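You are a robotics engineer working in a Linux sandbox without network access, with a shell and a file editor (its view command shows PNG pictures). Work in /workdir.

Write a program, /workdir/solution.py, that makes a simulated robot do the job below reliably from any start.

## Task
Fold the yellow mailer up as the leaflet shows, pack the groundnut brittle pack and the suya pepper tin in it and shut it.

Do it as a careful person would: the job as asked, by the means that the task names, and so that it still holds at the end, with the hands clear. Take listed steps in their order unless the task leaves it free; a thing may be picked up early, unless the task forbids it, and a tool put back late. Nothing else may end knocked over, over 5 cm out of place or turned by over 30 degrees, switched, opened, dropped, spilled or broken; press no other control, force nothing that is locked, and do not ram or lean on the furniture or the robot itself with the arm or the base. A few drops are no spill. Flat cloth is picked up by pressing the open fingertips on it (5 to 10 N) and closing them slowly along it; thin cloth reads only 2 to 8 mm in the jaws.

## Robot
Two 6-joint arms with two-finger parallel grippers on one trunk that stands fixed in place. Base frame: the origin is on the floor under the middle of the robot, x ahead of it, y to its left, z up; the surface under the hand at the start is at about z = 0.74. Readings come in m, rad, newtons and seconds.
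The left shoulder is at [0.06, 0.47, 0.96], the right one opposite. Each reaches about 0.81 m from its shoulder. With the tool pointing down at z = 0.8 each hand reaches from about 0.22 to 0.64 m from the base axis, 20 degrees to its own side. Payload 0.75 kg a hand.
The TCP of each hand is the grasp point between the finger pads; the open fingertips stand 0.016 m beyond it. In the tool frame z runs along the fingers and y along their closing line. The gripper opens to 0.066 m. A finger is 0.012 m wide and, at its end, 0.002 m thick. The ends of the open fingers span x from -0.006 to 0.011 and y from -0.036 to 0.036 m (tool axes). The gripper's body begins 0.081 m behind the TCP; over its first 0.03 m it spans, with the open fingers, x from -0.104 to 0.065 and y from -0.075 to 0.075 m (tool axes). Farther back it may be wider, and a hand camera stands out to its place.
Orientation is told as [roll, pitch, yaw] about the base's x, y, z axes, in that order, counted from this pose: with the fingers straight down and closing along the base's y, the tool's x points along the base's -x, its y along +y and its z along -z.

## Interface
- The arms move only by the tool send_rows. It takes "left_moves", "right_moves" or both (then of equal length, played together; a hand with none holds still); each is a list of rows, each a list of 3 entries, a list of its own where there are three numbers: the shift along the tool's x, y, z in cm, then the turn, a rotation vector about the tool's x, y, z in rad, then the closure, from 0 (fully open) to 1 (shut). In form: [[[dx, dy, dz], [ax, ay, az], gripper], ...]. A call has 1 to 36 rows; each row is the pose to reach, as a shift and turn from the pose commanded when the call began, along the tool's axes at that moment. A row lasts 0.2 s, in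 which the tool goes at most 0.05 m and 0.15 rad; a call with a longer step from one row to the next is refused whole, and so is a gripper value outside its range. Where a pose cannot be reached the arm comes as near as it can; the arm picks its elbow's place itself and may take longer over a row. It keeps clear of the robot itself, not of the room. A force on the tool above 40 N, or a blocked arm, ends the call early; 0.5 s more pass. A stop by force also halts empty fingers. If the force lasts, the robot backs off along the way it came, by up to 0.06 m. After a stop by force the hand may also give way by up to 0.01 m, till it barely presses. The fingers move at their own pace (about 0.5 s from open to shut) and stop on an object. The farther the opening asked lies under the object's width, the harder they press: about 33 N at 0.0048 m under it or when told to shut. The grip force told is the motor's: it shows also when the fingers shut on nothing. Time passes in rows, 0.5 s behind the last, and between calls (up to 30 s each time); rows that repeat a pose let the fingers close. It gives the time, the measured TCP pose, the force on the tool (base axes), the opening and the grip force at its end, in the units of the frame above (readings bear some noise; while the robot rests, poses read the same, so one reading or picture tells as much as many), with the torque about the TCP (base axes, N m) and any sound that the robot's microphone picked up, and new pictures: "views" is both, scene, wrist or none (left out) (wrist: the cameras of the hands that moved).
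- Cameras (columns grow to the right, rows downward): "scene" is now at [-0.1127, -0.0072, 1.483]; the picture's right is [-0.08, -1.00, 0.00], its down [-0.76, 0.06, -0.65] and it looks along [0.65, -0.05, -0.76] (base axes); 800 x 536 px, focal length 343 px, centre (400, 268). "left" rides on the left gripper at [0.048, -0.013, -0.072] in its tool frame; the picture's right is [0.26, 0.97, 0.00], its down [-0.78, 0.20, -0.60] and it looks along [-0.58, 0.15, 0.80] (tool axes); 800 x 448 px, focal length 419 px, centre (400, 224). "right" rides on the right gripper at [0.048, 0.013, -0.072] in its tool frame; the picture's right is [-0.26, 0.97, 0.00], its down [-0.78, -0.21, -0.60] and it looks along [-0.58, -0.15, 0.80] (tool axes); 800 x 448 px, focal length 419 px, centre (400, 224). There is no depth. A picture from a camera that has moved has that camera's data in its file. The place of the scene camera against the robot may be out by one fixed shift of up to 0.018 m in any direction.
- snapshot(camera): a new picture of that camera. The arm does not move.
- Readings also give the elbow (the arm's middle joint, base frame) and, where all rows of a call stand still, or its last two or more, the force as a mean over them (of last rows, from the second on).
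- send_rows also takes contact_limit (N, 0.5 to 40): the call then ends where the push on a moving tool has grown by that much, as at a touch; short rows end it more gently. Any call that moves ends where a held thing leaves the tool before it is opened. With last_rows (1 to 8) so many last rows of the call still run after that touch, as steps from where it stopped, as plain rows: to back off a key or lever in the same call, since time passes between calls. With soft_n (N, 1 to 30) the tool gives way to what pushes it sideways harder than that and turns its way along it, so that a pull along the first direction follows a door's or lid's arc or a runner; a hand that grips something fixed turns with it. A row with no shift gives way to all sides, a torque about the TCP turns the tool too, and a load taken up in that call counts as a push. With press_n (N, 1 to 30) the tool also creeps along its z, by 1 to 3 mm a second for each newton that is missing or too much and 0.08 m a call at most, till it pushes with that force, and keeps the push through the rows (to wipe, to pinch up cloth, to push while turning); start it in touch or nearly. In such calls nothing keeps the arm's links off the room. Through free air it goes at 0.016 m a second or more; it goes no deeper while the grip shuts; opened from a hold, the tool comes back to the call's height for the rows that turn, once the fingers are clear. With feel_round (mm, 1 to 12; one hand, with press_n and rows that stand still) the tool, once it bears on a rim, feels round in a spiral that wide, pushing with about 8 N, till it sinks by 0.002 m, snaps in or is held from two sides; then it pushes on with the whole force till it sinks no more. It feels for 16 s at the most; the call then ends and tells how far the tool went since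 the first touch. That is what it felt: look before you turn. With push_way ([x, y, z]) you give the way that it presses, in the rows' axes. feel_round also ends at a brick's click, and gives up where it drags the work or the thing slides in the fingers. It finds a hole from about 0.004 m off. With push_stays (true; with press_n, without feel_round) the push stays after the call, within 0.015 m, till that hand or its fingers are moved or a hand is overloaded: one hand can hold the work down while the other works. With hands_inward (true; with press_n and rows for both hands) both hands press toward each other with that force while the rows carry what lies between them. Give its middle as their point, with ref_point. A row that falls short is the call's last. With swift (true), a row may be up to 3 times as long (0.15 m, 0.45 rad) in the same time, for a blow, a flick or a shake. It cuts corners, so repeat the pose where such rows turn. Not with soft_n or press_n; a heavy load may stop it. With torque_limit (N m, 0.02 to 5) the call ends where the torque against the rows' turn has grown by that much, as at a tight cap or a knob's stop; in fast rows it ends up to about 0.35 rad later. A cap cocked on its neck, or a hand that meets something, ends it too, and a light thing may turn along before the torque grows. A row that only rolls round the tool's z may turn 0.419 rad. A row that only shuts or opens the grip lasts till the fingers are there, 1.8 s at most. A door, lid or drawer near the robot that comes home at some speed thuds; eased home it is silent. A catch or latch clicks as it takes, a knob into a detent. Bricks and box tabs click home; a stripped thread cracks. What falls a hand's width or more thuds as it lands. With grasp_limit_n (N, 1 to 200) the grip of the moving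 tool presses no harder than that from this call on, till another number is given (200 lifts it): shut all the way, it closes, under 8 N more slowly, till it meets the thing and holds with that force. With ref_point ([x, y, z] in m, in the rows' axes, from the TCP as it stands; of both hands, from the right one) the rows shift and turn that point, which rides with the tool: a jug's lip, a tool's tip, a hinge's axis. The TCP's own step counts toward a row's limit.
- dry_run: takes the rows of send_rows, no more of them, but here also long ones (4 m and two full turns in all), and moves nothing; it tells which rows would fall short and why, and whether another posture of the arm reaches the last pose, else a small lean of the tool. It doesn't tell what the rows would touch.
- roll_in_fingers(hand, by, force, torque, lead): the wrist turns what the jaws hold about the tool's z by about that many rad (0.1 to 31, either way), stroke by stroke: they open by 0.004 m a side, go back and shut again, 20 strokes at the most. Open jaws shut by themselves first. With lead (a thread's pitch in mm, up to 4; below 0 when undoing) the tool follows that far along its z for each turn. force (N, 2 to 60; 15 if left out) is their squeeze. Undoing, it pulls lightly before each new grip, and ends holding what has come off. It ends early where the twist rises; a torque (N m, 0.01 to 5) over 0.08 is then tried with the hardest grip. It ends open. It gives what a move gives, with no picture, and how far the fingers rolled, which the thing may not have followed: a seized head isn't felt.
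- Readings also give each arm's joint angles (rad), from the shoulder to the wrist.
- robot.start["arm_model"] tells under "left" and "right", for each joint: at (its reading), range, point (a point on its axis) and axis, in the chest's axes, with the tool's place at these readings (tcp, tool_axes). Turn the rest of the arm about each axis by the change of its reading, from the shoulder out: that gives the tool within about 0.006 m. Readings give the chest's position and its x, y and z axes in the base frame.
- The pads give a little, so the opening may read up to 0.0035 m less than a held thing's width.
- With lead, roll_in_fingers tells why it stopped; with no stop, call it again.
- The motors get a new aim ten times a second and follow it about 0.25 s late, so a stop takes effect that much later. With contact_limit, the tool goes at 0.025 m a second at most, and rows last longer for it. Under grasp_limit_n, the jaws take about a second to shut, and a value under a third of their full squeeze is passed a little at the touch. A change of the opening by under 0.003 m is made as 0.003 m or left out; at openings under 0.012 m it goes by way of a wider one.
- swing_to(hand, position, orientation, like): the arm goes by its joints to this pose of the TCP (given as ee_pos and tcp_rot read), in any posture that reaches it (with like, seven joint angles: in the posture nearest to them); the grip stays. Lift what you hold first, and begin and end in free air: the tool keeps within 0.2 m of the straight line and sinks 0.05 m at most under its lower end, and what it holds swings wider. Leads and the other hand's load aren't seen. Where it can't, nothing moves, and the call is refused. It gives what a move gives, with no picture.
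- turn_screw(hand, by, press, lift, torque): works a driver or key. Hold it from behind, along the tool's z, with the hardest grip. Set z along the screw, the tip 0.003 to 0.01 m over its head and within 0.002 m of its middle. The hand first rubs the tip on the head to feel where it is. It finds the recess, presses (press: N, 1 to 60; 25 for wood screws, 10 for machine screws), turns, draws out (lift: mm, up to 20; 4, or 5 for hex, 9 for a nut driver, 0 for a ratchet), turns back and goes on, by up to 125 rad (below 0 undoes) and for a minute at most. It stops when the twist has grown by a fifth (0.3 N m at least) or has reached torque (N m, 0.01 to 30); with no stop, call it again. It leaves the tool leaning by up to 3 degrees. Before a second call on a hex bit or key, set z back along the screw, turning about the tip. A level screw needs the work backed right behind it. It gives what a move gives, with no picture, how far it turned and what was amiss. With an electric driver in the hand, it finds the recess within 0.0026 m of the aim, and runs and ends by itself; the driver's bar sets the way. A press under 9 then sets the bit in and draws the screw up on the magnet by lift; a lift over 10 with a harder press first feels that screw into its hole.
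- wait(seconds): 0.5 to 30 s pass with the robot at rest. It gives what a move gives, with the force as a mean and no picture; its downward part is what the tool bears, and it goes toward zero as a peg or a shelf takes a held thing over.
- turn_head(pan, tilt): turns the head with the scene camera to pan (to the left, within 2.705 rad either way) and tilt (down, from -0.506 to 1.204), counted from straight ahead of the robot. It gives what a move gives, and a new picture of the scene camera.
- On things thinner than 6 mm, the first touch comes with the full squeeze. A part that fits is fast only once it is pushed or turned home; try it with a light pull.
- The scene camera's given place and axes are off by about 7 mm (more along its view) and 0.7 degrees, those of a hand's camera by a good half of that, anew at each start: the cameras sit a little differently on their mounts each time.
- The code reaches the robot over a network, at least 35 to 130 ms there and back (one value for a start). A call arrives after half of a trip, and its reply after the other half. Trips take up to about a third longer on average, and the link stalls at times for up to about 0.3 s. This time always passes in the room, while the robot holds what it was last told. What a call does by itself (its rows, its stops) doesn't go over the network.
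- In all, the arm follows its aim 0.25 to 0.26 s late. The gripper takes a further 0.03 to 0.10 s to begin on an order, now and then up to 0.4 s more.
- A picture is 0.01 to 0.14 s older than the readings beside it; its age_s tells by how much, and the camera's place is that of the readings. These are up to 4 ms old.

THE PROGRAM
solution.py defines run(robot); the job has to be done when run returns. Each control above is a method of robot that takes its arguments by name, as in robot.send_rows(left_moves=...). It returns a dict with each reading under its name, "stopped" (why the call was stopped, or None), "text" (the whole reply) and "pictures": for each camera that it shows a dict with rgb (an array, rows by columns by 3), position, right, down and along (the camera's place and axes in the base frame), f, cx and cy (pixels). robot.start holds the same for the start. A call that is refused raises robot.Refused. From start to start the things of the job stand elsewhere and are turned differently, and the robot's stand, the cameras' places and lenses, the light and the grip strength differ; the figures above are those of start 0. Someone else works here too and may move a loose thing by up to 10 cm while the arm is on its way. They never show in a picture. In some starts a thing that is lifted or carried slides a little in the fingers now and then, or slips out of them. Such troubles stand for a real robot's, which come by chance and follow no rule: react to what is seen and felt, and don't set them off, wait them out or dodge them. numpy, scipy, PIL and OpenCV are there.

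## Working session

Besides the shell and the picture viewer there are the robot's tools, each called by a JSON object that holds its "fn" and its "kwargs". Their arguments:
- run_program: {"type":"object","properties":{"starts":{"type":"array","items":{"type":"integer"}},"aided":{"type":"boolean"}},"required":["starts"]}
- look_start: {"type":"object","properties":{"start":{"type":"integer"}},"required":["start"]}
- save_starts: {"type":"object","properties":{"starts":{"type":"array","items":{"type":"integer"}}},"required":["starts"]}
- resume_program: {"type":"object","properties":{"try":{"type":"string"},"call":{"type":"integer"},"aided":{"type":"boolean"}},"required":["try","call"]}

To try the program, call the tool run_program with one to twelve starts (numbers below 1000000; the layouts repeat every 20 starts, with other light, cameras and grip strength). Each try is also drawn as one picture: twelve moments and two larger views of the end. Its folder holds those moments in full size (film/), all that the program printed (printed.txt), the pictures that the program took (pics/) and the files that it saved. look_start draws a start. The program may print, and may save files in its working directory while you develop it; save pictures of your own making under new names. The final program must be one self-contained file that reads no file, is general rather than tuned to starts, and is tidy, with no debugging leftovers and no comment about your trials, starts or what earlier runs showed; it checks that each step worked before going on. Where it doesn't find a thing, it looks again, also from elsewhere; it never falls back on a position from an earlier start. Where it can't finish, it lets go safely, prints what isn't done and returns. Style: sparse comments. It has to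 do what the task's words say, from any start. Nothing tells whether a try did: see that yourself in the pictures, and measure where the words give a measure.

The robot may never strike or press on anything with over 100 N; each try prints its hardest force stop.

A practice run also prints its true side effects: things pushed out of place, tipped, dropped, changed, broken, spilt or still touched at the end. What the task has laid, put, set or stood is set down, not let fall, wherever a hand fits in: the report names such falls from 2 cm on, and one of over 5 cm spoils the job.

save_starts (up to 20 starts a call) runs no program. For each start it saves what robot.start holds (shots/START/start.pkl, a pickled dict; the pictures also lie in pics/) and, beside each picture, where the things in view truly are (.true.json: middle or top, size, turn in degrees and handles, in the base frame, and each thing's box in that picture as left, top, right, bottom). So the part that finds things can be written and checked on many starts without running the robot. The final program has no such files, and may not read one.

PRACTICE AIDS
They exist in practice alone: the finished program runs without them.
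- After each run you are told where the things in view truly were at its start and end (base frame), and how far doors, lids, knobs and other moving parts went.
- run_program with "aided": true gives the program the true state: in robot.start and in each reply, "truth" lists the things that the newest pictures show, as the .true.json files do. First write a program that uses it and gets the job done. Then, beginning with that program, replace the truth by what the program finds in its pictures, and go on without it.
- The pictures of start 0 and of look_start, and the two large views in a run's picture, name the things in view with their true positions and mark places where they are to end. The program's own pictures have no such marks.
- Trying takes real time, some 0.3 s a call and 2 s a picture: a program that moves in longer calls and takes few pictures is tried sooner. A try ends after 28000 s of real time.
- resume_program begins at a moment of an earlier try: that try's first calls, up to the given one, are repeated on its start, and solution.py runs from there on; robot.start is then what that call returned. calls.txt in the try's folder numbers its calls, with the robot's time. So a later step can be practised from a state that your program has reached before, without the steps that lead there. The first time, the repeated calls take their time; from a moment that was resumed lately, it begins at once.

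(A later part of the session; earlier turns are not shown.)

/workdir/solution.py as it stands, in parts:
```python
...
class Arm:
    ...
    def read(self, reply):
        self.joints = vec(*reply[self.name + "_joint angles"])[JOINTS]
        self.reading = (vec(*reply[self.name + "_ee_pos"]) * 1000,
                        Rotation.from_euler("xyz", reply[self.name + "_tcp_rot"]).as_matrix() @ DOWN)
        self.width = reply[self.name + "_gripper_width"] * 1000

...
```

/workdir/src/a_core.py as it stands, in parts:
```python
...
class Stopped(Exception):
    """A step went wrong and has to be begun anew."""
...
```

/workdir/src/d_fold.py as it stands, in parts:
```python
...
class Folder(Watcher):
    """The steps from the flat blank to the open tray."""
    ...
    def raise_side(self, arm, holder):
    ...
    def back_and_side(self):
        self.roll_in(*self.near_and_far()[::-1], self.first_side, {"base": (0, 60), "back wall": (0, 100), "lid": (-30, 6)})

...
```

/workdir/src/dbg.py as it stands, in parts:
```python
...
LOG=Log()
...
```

{"fn": "resume_program", "kwargs": {"try": "077_start121", "call": 137, "aided": true}}

```text
start 121: the program ran to its end; ended at 492 s after 41 calls; force stops 0; side effects: none; picture: runs/087_start121/film.png
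truly, at the start (base frame, m): yellow mailer middle [0.319, 0.087, 0.741], turned -100.0 degrees; groundnut brittle pack middle [0.526, -0.193, 0.749], turned -97.0 degrees; yellow mailer inside top [0.323, 0.086, 0.743], turned -100.0 degrees; suya pepper tin middle [0.56, 0.285, 0.749], turned 7.0 degrees; yellow mailer left outer wall middle [0.341, 0.216, 0.741], turned to -0.0 degrees (shut 90.0, open 0.0); yellow mailer left wall top middle [0.347, 0.251, 0.741], turned to 0.0 degrees (shut 90.0, open 0.0); yellow mailer left back ear middle [0.428, 0.191, 0.741], turned to 0.0 degrees (shut 90.0, open 0.0); yellow mailer left inner wall middle [0.353, 0.286, 0.741], turned to 0.0 degrees (shut 90.0, open 0.0); yellow mailer left front ear middle [0.25, 0.221, 0.741], turned to -0.0 degrees (shut 90.0, open 0.0); yellow mailer back wall middle [0.409, 0.071, 0.741], turned to -0.0 degrees (shut 90.0, open 0.0); yellow mailer left lid wing middle [0.517, 0.166, 0.741], turned to 0.0 degrees (shut 90.0, open 0.0); yellow mailer right outer wall middle [0.297, -0.042, 0.741], turned to -0.0 degrees (shut 90.0, open 0.0); yellow mailer right wall top middle [0.291, -0.078, 0.741], turned to 0.0 degrees (shut 90.0, open 0.0); yellow mailer front wall middle [0.229, 0.102, 0.741], turned to 0.0 degrees (shut 90.0, open 0.0); yellow mailer right inner wall middle [0.285, -0.112, 0.741], turned to 0.0 degrees (shut 90.0, open 0.0); yellow mailer right front ear middle [0.21, -0.018, 0.741], turned to -0.0 degrees (shut 90.0, open 0.0)
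truly, at the end (base frame, m): yellow mailer middle [0.36, 0.002, 0.742], turned -88.0 degrees; groundnut brittle pack middle [0.394, -0.458, 0.749], turned -97.0 degrees; yellow mailer inside top [0.364, 0.002, 0.743], turned -88.0 degrees; suya pepper tin middle [0.39, 0.456, 0.749], turned 37.0 degrees; yellow mailer left inner wall middle [0.355, 0.204, 0.742], turned to -0.0 degrees (shut 90.0, open 0.0); yellow mailer left lid wing middle [0.436, 0.115, 0.862], turned to 0.2 degrees (shut 90.0, open 0.0); yellow mailer left wall top middle [0.356, 0.169, 0.742], turned to 0.1 degrees (shut 90.0, open 0.0); yellow mailer right lid wing middle [0.442, -0.107, 0.862], turned to -1.4 degrees (shut 90.0, open 0.0); yellow mailer right wall top middle [0.363, -0.093, 0.807], turned to 80.6 degrees (shut 90.0, open 0.0); yellow mailer left outer wall middle [0.357, 0.133, 0.741], turned to -0.0 degrees (shut 90.0, open 0.0); yellow mailer left front ear middle [0.324, 0.095, 0.774], turned to 90.7 degrees (shut 90.0, open 0.0); yellow mailer right outer wall middle [0.363, -0.097, 0.774], turned to 89.6 degrees (shut 90.0, open 0.0); yellow mailer right inner wall middle [0.363, -0.09, 0.776], turned to 98.6 degrees (shut 90.0, open 0.0); yellow mailer left back ear middle [0.392, 0.098, 0.774], turned to 88.5 degrees (shut 90.0, open 0.0); yellow mailer tuck flap middle [0.464, 0.005, 0.944], turned to -1.4 degrees (shut 90.0, open 0.0); yellow mailer lid middle [0.439, 0.004, 0.861], turned to -14.6 degrees (shut 90.0, open 0.0)
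truly, parts that move: yellow mailer left outer wall turns from 90 (shut) to 0 (open) degrees: -0 at the start, -0 to 2.6 on the way, -0 at the end; yellow mailer left wall top turns from 90 (shut) to 0 (open) degrees: 0 at the start, 0 to 0.1 on the way, 0.1 at the end; yellow mailer left back ear turns from 90 (shut) to 0 (open) degrees: 0 at the start, 0 to 90.5 on the way, 88.5 at the end; yellow mailer left inner wall turns from 90 (shut) to 0 (open) degrees: 0 at the start, 0 to 0 on the way, -0 at the end; yellow mailer left front ear turns from 90 (shut) to 0 (open) degrees: -0 at the start, -0 to 91.5 on the way, 90.7 at the end; yellow mailer back wall turns from 90 (shut) to 0 (open) degrees: -0 at the start, -0 to 92.3 on the way, 87.8 at the end; yellow mailer left lid wing turns from 90 (shut) to 0 (open) degrees: 0 at the start, 0 to 0.2 on the way, 0.2 at the end; yellow mailer right outer wall turns from 90 (shut) to 0 (open) degrees: -0 at the start, -0 to 90.4 on the way, 89.6 at the end
The mailer is folded, packed and shut.
```

```bash
cd /workdir && ./lg 087 200 | sed -n '22,60p'
```

```text
160 fold_side:15 |L p(-95 18 31) e(1 -0 -1) F(1 -0 22) w2   # M(359 3 741)y-89 t0 B=92 rfe=89 lo=0 
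  look1 r0 q0.85 o0.89 (366 3 -89) d(0.4 1.4 0.2) ro=75/89 rt=9/58 ri=-0/26
== checkpoint flap_right call 160 t 435.2 clicks 0
161 roll_side:5 |R p(229 -4 71) e(1 1 1) F(1 -3 3) w61   # ro=50 
162 roll_side:6 |R p(96 -9 86) e(-4 -4 1) F(4 -5 3) w61   # ro=58 rt=60 
163 roll_side:8 |R p(58 -5 86) e(0 -0 -1) F(8 -6 2) w61   # M(359 3 742)y-89 t0 ro=86 rt=57 
164 roll_side:9 |R p(78 -7 62) e(-1 -2 -5) F(1 0 1) w30 STOP stopped in row 9 (right hand): the held thing left the tool; the commanded pose is now the measured one  # M(359 3 741)y-89 t0 B=91 rfe=90 
165 roll_side:9 |L p(-95 19 31) e(0 1 -1) F(2 -1 24) w2 |R p(79 -7 62) e(-0 -2 -5) F(-4 4 6) w31   # rt=76 ri=44 
166 nod:3 |L p(-94 19 32) e(0 -2 -3) F(-1 -0 -0) w2   # B=90 rfe=89 lbe=89 rbe=89 ro=86 rt=85 ri=40 
167 roll_side:15 |R p(80 -9 55) e(-2 -4 -6) F(-6 3 11) w32   # M(359 3 742)y-89 t0 ro=88 rt=90 ri=50 
snap # M(358 0 743)y-89 t1 lbe=88 rbe=90 ro=89 rt=98 ri=47 
170 roll_side:18 |R p(71 -7 13) e(-5 -2 1) F(-3 0 6) w30   # M(360 0 743)y-88 t1 B=88 lo=0 ri=63 
== checkpoint right call 170 t 476.0 clicks 0
171 seat_tabs:7 |R p(93 -5 15) e(-0 -0 -2) F(-7 5 -6) w8   # M(361 1 743)y-88 t1 B=87 ro=90 rt=70 ri=110 
    tab pinch w8.1 g27 90.0 70.5 109.6 X 91.90 z 3.27
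172 seat_tabs:9 |R p(95 -6 14) e(2 -1 -3) F(-9 4 -6) w9   # rt=71 ri=109 
173 seat_tabs:10 |R p(95 -5 11) e(1 -0 -2) F(-0 0 8) w9  heard: click, click # M(360 1 743)y-88 t1 B=88 rt=80 ri=100 
    tab stroke w9.0 g5 89.7 80.5 99.8 X 91.84 z 2.16
174 seat_tabs:12 |R p(96 -6 16) e(2 -1 -2) F(-3 2 -5) w22   # M(360 2 744)y-88 t0 F=88 lbe=89 rt=81 ri=99 
175 seat_tabs:17 |L p(-94 22 36) e(1 1 1) F(1 1 -3) w26   # M(360 2 742)y-88 t0 lbe=88 
176 seat_tabs:18 |L p(-97 -29 130) e(-1 2 -2) F(6 3 -3) w26   # lid=-15 rw=-1 
177 seat_tabs:19 |R p(94 -50 100) e(0 -1 -2) F(-7 3 -3) w30   
  look1 r0 q0.91 o0.91 (367 2 -88) d(0.3 1.9 -0.4) 
```

```bash
cd /workdir && cat > x.py <<'EOF'
def experiment(job):
    real = Folder.first_side; done = []
    def first(self, arm, other):
        if done: return real(self, arm, other)
        done.append(1)
        self.raise_side(arm, other)
        raise Stopped("forced")
    Folder.first_side = first
    try: job.back_and_side()
    except Failed as e: LOG("FAILED", e)
EOF
python3 mk.py exp flap_right 077_start121 x.py
```

```text
runs/077_start121 ['== checkpoint flap_right call 137 t 374.4 clicks 0\n']
1969 lines
```

{"fn": "resume_program", "kwargs": {"try": "077_start121", "call": 137, "aided": true}}

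```text
start 121: the program ran to its end; ended at 524 s after 63 calls; force stops 0; side effects: none; picture: runs/088_start121/film.png
truly, at the start (base frame, m): yellow mailer middle [0.319, 0.087, 0.741], turned -100.0 degrees; groundnut brittle pack middle [0.526, -0.193, 0.749], turned -97.0 degrees; yellow mailer inside top [0.323, 0.086, 0.743], turned -100.0 degrees; suya pepper tin middle [0.56, 0.285, 0.749], turned 7.0 degrees; yellow mailer left outer wall middle [0.341, 0.216, 0.741], turned to -0.0 degrees (shut 90.0, open 0.0); yellow mailer left wall top middle [0.347, 0.251, 0.741], turned to 0.0 degrees (shut 90.0, open 0.0); yellow mailer left back ear middle [0.428, 0.191, 0.741], turned to 0.0 degrees (shut 90.0, open 0.0); yellow mailer left inner wall middle [0.353, 0.286, 0.741], turned to 0.0 degrees (shut 90.0, open 0.0); yellow mailer left front ear middle [0.25, 0.221, 0.741], turned to -0.0 degrees (shut 90.0, open 0.0); yellow mailer back wall middle [0.409, 0.071, 0.741], turned to -0.0 degrees (shut 90.0, open 0.0); yellow mailer left lid wing middle [0.517, 0.166, 0.741], turned to 0.0 degrees (shut 90.0, open 0.0); yellow mailer right outer wall middle [0.297, -0.042, 0.741], turned to -0.0 degrees (shut 90.0, open 0.0); yellow mailer right wall top middle [0.291, -0.078, 0.741], turned to 0.0 degrees (shut 90.0, open 0.0); yellow mailer front wall middle [0.229, 0.102, 0.741], turned to 0.0 degrees (shut 90.0, open 0.0); yellow mailer right inner wall middle [0.285, -0.112, 0.741], turned to 0.0 degrees (shut 90.0, open 0.0); yellow mailer right front ear middle [0.21, -0.018, 0.741], turned to -0.0 degrees (shut 90.0, open 0.0)
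truly, at the end (base frame, m): yellow mailer middle [0.343, -0.007, 0.741], turned -83.0 degrees; groundnut brittle pack middle [0.394, -0.458, 0.749], turned -97.0 degrees; yellow mailer inside top [0.347, -0.006, 0.743], turned -83.0 degrees; suya pepper tin middle [0.39, 0.456, 0.749], turned 37.0 degrees; yellow mailer left inner wall middle [0.32, 0.194, 0.743], turned to -0.0 degrees (shut 90.0, open 0.0); yellow mailer left lid wing middle [0.405, 0.112, 0.862], turned to 0.2 degrees (shut 90.0, open 0.0); yellow mailer right lid wing middle [0.432, -0.108, 0.862], turned to -1.4 degrees (shut 90.0, open 0.0); yellow mailer left wall top middle [0.324, 0.159, 0.742], turned to 0.3 degrees (shut 90.0, open 0.0); yellow mailer right wall top middle [0.355, -0.101, 0.807], turned to 80.6 degrees (shut 90.0, open 0.0); yellow mailer right outer wall middle [0.355, -0.105, 0.774], turned to 89.6 degrees (shut 90.0, open 0.0); yellow mailer left outer wall middle [0.328, 0.123, 0.742], turned to 0.5 degrees (shut 90.0, open 0.0); yellow mailer right inner wall middle [0.354, -0.098, 0.776], turned to 98.7 degrees (shut 90.0, open 0.0); yellow mailer left back ear middle [0.365, 0.092, 0.773], turned to 88.5 degrees (shut 90.0, open 0.0); yellow mailer left front ear middle [0.299, 0.083, 0.774], turned to 90.9 degrees (shut 90.0, open 0.0); yellow mailer tuck flap middle [0.442, 0.005, 0.944], turned to -1.4 degrees (shut 90.0, open 0.0); yellow mailer lid middle [0.418, 0.002, 0.862], turned to -15.8 degrees (shut 90.0, open 0.0)
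truly, parts that move: yellow mailer left outer wall turns from 90 (shut) to 0 (open) degrees: -0 at the start, -0 to 2.6 on the way, 0.5 at the end; yellow mailer left wall top turns from 90 (shut) to 0 (open) degrees: 0 at the start, 0 to 0.3 on the way, 0.3 at the end; yellow mailer left back ear turns from 90 (shut) to 0 (open) degrees: 0 at the start, 0 to 90.5 on the way, 88.5 at the end; yellow mailer left inner wall turns from 90 (shut) to 0 (open) degrees: 0 at the start, 0 to 0 on the way, -0 at the end; yellow mailer left front ear turns from 90 (shut) to 0 (open) degrees: -0 at the start, -0 to 91.5 on the way, 90.9 at the end; yellow mailer back wall turns from 90 (shut) to 0 (open) degrees: -0 at the start, -0 to 92.3 on the way, 89.8 at the end; yellow mailer left lid wing turns from 90 (shut) to 0 (open) degrees: 0 at the start, 0 to 0.2 on the way, 0.2 at the end; yellow mailer right outer wall turns from 90 (shut) to 0 (open) degrees: -0 at the start, -0 to 90.4 on the way, 89.6 at the end
The mailer is folded, packed and shut.
```

```bash
cd /workdir && ./lg 088 190 | sed -n '8,75p'
```

```text
  look2 r0 q0.91 o0.91 (364 3 -90) d(-0.3 1.7 -0.1) ro=43/90 rt=10/7
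STOPPED forced
150 withdraw:5 |L p(-94 18 31) e(1 -0 -1) F(-2 -1 1) w26   # M(357 2 755)y-90 t13 B=42 lid=-13 lbe=88 
151 withdraw:9 |L p(-96 -9 150) e(-0 0 -0) F(-0 1 -5) w26   # M(346 -4 773)y-81 t32 F=82 
152 withdraw:12 |L p(-327 -34 184) e(0 0 -6) F(2 6 -0) w26   # ro=44 
  look1 ..r35 q0.95 o0.93 (345 -4 -81) d(-0.6 -6.1 -0.2) base=31/32 B=30/42 lid=0/-13 ro=42/44 rt=13/7 ri=1/3
154 level:5 |L p(-150 30 42) e(-0 1 0) F(2 1 3) w0   
155 level:6 |L p(-151 9 3) e(-1 -0 -1) F(-3 -2 14) w0   # M(336 -5 742)y-81 t0 lo=0 
156 pin:4 |R p(79 -26 137) e(1 -0 -0) F(4 -4 1) w0   
  look2 r0 q0.88 o0.90 (342 -5 -81) d(0.4 0.1 0.3) 
157 pin:6 |R p(39 23 10) e(1 -1 -2) F(4 -4 3) w0   
158 pin:7 |R p(38 26 5) e(-0 2 0) F(5 -4 24) w0   # M(336 -5 741)y-81 t0 
159 drag:6 |L p(-145 43 4) e(3 -8 -1) F(-6 -10 14) w0 |R p(39 31 5) e(1 1 1) F(5 -6 14) w0   # M(346 -4 741)y-85 t0 ro=43 
160 first_side:10 |L p(-145 44 4) e(0 0 -0) F(1 1 10) w0 |R p(40 32 5) e(1 0 -0) F(4 -4 14) w0   
161 first_side:11 |R p(39 33 6) e(0 1 1) F(3 -2 22) w0   
162 unpin:2 |L p(-191 43 125) e(-1 -0 -0) F(5 5 -3) w0   
  look1 r0 q0.84 o0.90 (353 -3 -85) d(-0.1 1.3 -0.2) 
164 raise_back_wall:11 |L p(-121 60 134) e(-1 1 -1) F(-7 -5 0) w27   
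165 raise_back_wall:12 |L p(-95 69 47) e(-0 -1 -2) F(-4 -5 1) w27   
166 pinch_card:1 |L p(-94 67 46) e(1 -3 -4) F(-2 -3 -0) w2   # lbe=89 
arc 29.994763606181284 18 94.0
168 raise_back_wall:17 |L p(-96 25 36) e(-1 4 4) F(-1 1 15) w2  DECK left 0  # M(344 -3 741)y-84 t0 B=92 lbe=90 
169 raise_back_wall:21 |L p(-95 25 36) e(-0 4 5) F(-5 1 27) w2  DECK left 0  
170 unpin:2 |R p(80 -23 120) e(-2 1 2) F(-6 4 -3) w0   
171 rest:3   # tuck=-1 
172 bend_lid_back:4 |R p(30 31 224) e(0 -1 -0) F(6 -5 -1) w0   
173 bend_lid_back:5 |R p(33 141 198) e(3 2 -3) F(7 -7 -0) w0   # lid=-36 tuck=-3 
174 bend_lid_back:6 |R p(149 18 226) e(-1 1 2) F(-7 3 0) w0   # lid=-16 tuck=-2 
  look1 r0 q0.92 o0.91 (351 -2 -84) d(-0.2 1.3 -0.3) B=94/92 lid=-18/-16
== checkpoint flap_right call 175 t 460.9 clicks 0
176 roll_side:5 |R p(227 -6 71) e(-1 -1 1) F(1 -5 4) w60   # M(344 -4 741)y-84 t0 
177 roll_side:6 |R p(98 -7 85) e(-2 -2 0) F(4 -4 3) w60   # ro=89 
178 roll_side:11 |R p(80 -7 79) e(-2 -2 -1) F(8 -4 6) w60   # ro=90 rt=46 ri=14 rw=-3 
179 roll_side:12 |R p(78 -7 71) e(-5 -2 -1) F(0 -1 14) w62   # ro=89 rt=68 rw=-1 
180 nod:3 |L p(-94 28 35) e(-0 1 0) F(-1 -0 1) w2  DECK left 0  # ro=88 rt=80 ri=13 
181 roll_side:15 |R p(79 -7 67) e(-3 -2 6) F(9 -9 28) w62   
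snap # M(344 -5 742)y-84 t0 B=91 rfe=89 lbe=89 ro=89 rt=98 ri=40 
184 roll_side:18 |R p(73 -6 14) e(-3 -1 2) F(-3 1 4) w30   # M(344 -8 742)y-83 t1 F=86 B=90 rfe=90 lbe=88 ri=63 
== checkpoint right call 184 t 499.0 clicks 0
185 seat_tabs:7 |R p(95 -6 16) e(2 -1 -1) F(-6 4 -5) w8   # M(344 -6 743)y-83 t1 lbe=89 ro=90 rt=69 ri=111 
    tab pinch w8.1 g27 90.0 69.4 110.6 X 91.83 z 3.39
186 seat_tabs:9 |R p(96 -7 16) e(3 -2 -1) F(-3 2 -5) w9   # M(344 -7 743)y-83 t1 rt=70 ri=110 
187 seat_tabs:10 |R p(96 -5 12) e(2 -0 -1) F(2 -1 8) w9  heard: click, click # M(344 -7 742)y-83 t0 F=87 lbe=88 lo=1 rt=80 ri=100 
    tab stroke w9.0 g5 89.7 80.5 99.8 X 91.84 z 2.16
188 seat_tabs:12 |R p(99 -7 14) e(5 -2 -4) F(-0 0 -5) w22   # M(344 -7 743)y-83 t0 F=88 lbe=89 rt=81 ri=99 
189 seat_tabs:17 |L p(-92 28 38) e(2 1 3) F(-1 -1 -3) w26  DECK left 2  # M(343 -7 741)y-83 t0 lbe=88 lo=0 
190 seat_tabs:18 |L p(-96 14 55) e(-1 60 -62) F(8 6 -7) w26  DECK left 2 left hand out of reach, approached as far as the arm can: row 2 (row 2: the arm would meet the robot's body; short by
STOPPED side out of reach
193 withdraw:12 |R p(324 -54 184) e(-0 1 -6) F(-3 6 -1) w26   # tuck=-1 
STOPPED the side wall is not rolled in
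  look1 r0 q0.91 o0.91 (350 -6 -83) d(-0.5 2.0 -0.4) 
```

```bash
cd /workdir && python3 mk.py final && (python3 -m pyflakes solution.py 2>&1 | head); awk 'length>120{n++} length>130{print FILENAME":"FNR": "length} END{print n}' solution.py | tr '\n' ' '; echo; python3 - <<'EOF'
import ast,re
s=open('/workdir/solution.py').read(); t=ast.parse(s)
names=[n.name for n in ast.walk(t) if isinstance(n,(ast.FunctionDef,ast.ClassDef))]+[x.id for n in t.body if isinstance(n,ast.Assign) for x in ast.walk(n.targets[0]) if isinstance(x,ast.Name)]
print([n for n in set(names) if len(re.findall(r'\b'+n+r'\b',s))<2])
for f in ast.walk(t):
    if isinstance(f,ast.FunctionDef):
        st={x.id for x in ast.walk(f) if isinstance(x,ast.Name) and isinstance(x.ctx,ast.Store)}|{a.arg for a in f.args.args}
        ld={x.id for x in ast.walk(f) if isinstance(x,ast.Name) and isinstance(x.ctx,ast.Load)}
        u=st-ld-{'_','self'}
        if u: print(f.name,u)
print(sum(1 for n in ast.walk(t) if isinstance(n,(ast.FunctionDef,ast.ClassDef)) and ast.get_docstring(n)), len(names))
EOF
grep -n "LOG\|DBG" solution.py; awk 'length>125{print FNR": "$0}' solution.py
```

```text
1775 lines
python3.13: No module named pyflakes
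solution.py:709: 137 solution.py:830: 131 solution.py:872: 138 solution.py:962: 136 solution.py:1152: 148 solution.py:1284: 137 solution.py:1285: 132 solution.py:1304: 131 solution.py:1315: 135 solution.py:1472: 136 solution.py:1525: 147 solution.py:1615: 165 solution.py:1631: 132 solution.py:1670: 143 solution.py:1708: 132 71 
['run']
clamp_front_wall {'way'}
set_down {'R'}
lift_lid {'at', 'way'}
97 218
214:         steps = {arm: (r[i][0] - r[i - 1][0], rotv(r[i][1] @ r[i - 1][1].T), r[i][2] - r[i - 1][2]) for arm, r in rows.items()}
215:         count = 1 + int(max(max(np.linalg.norm(shift) / 49.5, np.linalg.norm(spin) / 0.149) for shift, spin, _ in steps.values()))
301:             short = [arm for arm in rows if re.search(arm.name + r" hand out of reach.*short by (?!0\.0 m)", self.reply["text"])]
709:     (offset, drop), (offset2, rise) = (find_drops(s * view.yellow, pixels, normals, reach, 0.3 * view.level, view.arms) for s in (1, -1))
738:     return place, angles, [(weight * (np.abs(offset - J @ d) < 0.8)).sum() / (weight.sum() + 5) for J, offset, weight in found]
742:     """The mailer's place and angles, sought near this place first and then farther off; None if nothing fits the pictures."""
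793:         _, _, stats, middles = cv2.connectedComponentsWithStats(np.uint8(self.colour(view, table[view.card[row, column] < 0])))
803:         evidence = np.where(own, 1, np.where(view.grey, 0.3 * (1 - view.arms), np.where(view.card > 0, -0.3 * self.round, -1)))
829:     white = (soft[..., 2] > 0.62 * soft[..., 0]) & (soft[..., 1] > 0.9 * view.level) & (xs > 300) & (np.abs(ys[:, None]) < 520)
830:     count, labels, stats, _ = cv2.connectedComponentsWithStats(cv2.morphologyEx(np.uint8(white), cv2.MORPH_CLOSE, np.ones((3, 3))))
841: SURVEY = ((-20, 200, 860, -60, 0, 0), (60, 170, 840, -110, 20, 10), (-30, 150, 830, -20, 20, -10), (110, 150, 850, -150, 15, 15),
872:         self.move({arm: [To(*arm.rest_pose, arm.grip * arm.holds, 0 * Z)] for arm in arms or self.arms}, step=45, swivel=8.5, views=views)
918:                     self.move({arm: [To(*self.viewpoint(arm, self.box, pose, 130))] for arm in self.arms}, step=40, views="both")
962:                 self.move({arm: [To(*self.viewpoint(arm, place, pose))] for arm in self.arms}, step=35, swivel=8, rest=1, views="wrist")
1051:             spots = ((131, 0), (122, 90), (122, -90), (112, 185)) if self.angles["front wall"] < 10 else ((185, 0), (185, 30))
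1054:         self.move({arm: [To(track[0][0] + 60 * Z, track[0][1], 1.0), To(track[0][0] + 8 * Z)] for arm, track in tracks.items()},
1152:         course = ((wall, 64, 16, 1), (max(wall, 60), 57, 13, 3), (85, 49, 8, 4), (105, 50, 5, 6), (125, 52, 4, 6), (140, 52, 3, 6), (152, 52, 2, 7))
1153:         self.move({arm: [To(at(hinge.at(a, r, behind)), hand(15, -15, -90) if a > 90 else None, load=force * way(hinge.normal(a)))
1171:         self.until(lambda: self.angles["front wall"] > 81, unsure, self.crease_front_wall, *self.near_and_far()[::-1], tries=3)
1194:                 To(at(98, -18, 25), load=way(-X)), To(at(72, -24, 25)), To(at(62, -36, 25), load=-1.5 * way(Y)), step=12, rest=1)
1209:         self.go(arm, *[To(at(hinge.at(a, 36)), load=2 * way(hinge.normal(a))) for a in (105, 130, 150, 168)], step=12, rest=3)
1217:         for name, crease in ((arm.name + " front ear", self.crease_front_ear), (arm.name + " back ear", self.crease_back_ear)):
1276:         """The holder lifts the mailer a little, so that a finger goes in under the side flap and stands it against the ears."""
1284:         self.go(arm, To(at(hinge.at(25, 110, 0) + 10 * Y)), To(at(hinge.at(45, 106, 0))), To(at(hinge.at(65, 106, 0)), hand(45, 0, -90)),
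1285:                 To(at(108, 0, 110)), To(at(88, 0, 112), load=-3 * way(X)), To(at(72, 0, 106), load=way(-4, 0, -2)), step=15, rest=1)
1286:         self.go(arm, To(at(90, 0, 112), load=0 * Z), To(at(148, 0, 100)), To(at(185, 0, 85)), To(at(250, 0, 80)), views="both")
1304:         self.go(arm, To(spot(178, 60)), To(spot(150, 72)), To(spot(125, 82)), To(spot(100, 85), load=push(-3, 0)), step=15, rest=1)
1315:         self.go(arm, To(spot(72, 57), hand(26, -11, -90), 0.09, push(-3, -8)), To(spot(60, 49), hand(11, -24, -90), load=push(-1, -5)),
1435:         self.until(lambda: self.lies_at(goal, 1.4), {}, self.shift_tray, max(self.arms, key=lambda arm: arm in self.rolled), goal)
1446:     """For a panel that is bent so far from upright toward the front: the way it lies from its crease, and its inward normal."""
1466:                       Good("the groundnut brittle pack", [(42.5, 22.5), (-42.5, 22.5), (-42.5, -22.5), (42.5, -22.5)], 6, 34)]
1472:             self.move({arm: [To(vec(x, arm.side * y, 990), arm.oriented(heading, -10, 0))] for arm in self.arms}, step=40, views="both")
1525:         path = [To(over + f * (vec(*end[:2], TABLE + height) - over), arm.oriented(good.grasp[0] + f * (heading - good.grasp[0]), *good.grasp[1:]))
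1537:             self.take_up(good, [(along, across) for along in (0, -12, 12, -24, 24, -33, 33) for across in (0, -8, 8, -15, 15)])
1599:         both(*[(share, lid + share * max(0, -lid), 0, 1.0, 2) for share in np.linspace(0, 1, 7)[1:]], step=10, swivel=5, rest=1)
1611:         return [To(spot + way(190, 34, 70), R, 1.0, 0 * Z), To(spot + way(0, 19, 0) - 70 * R[:, 2]), To(spot + way(0, 14, 0))]
1615:         return To(at(on_tuck(lid, tuck, np.interp(lid, (50, 65), (38, 47))) + (64 + away) * X), axes(way(-X), np.cross(way(-X), way(lid_axes(lid + tuck)[0]))), grip)
1631:             self.move({arm: [pinch(tuck) for tuck in course], other: [To(load=share * tuck / 45 * way(inward)) for tuck in course]},
1637:         """One open hand spans lid and flap, and guides the flap in behind the front wall while the other backs the mailer."""
1652:                        other: [To(load=-0.6 * max(0, row[3] @ way(Y)) * way(Y)) for row in course]}, step=7, swivel=4, **options)
1656:         self.move({arm: [To(p + way(130, 0, 35), R, 0.0), To(p + 25 * Z)], other: way_in[:2]}, step=30, swivel=8, views="both")
1660:         lead((max(40, lid), sprung + 2, 44, 12), (52, sprung + 8, 44, 8), (53, max(75, sprung + 15), 44, 5), (53, 95, 42, 3, 60),
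1670:         self.go(arm, To(on_lid(73), hand(22, -8, 0), 0.0, -6 * Z), To(on_lid(82), hand(22, 2, 0)), To(on_lid(91), hand(22, 8, 0), load=-8 * Z),
1702:         """Both hands clamp the mailer by its side walls and slide it toward the goal, never so far that they could slip off."""
1708:             return {arm: To(at(100 + out, -0.25 * change[0], 36 + 0.8 * max(0, out - 20)), hand(58, 0, -90), 1.0, -squeeze * way(X))
```

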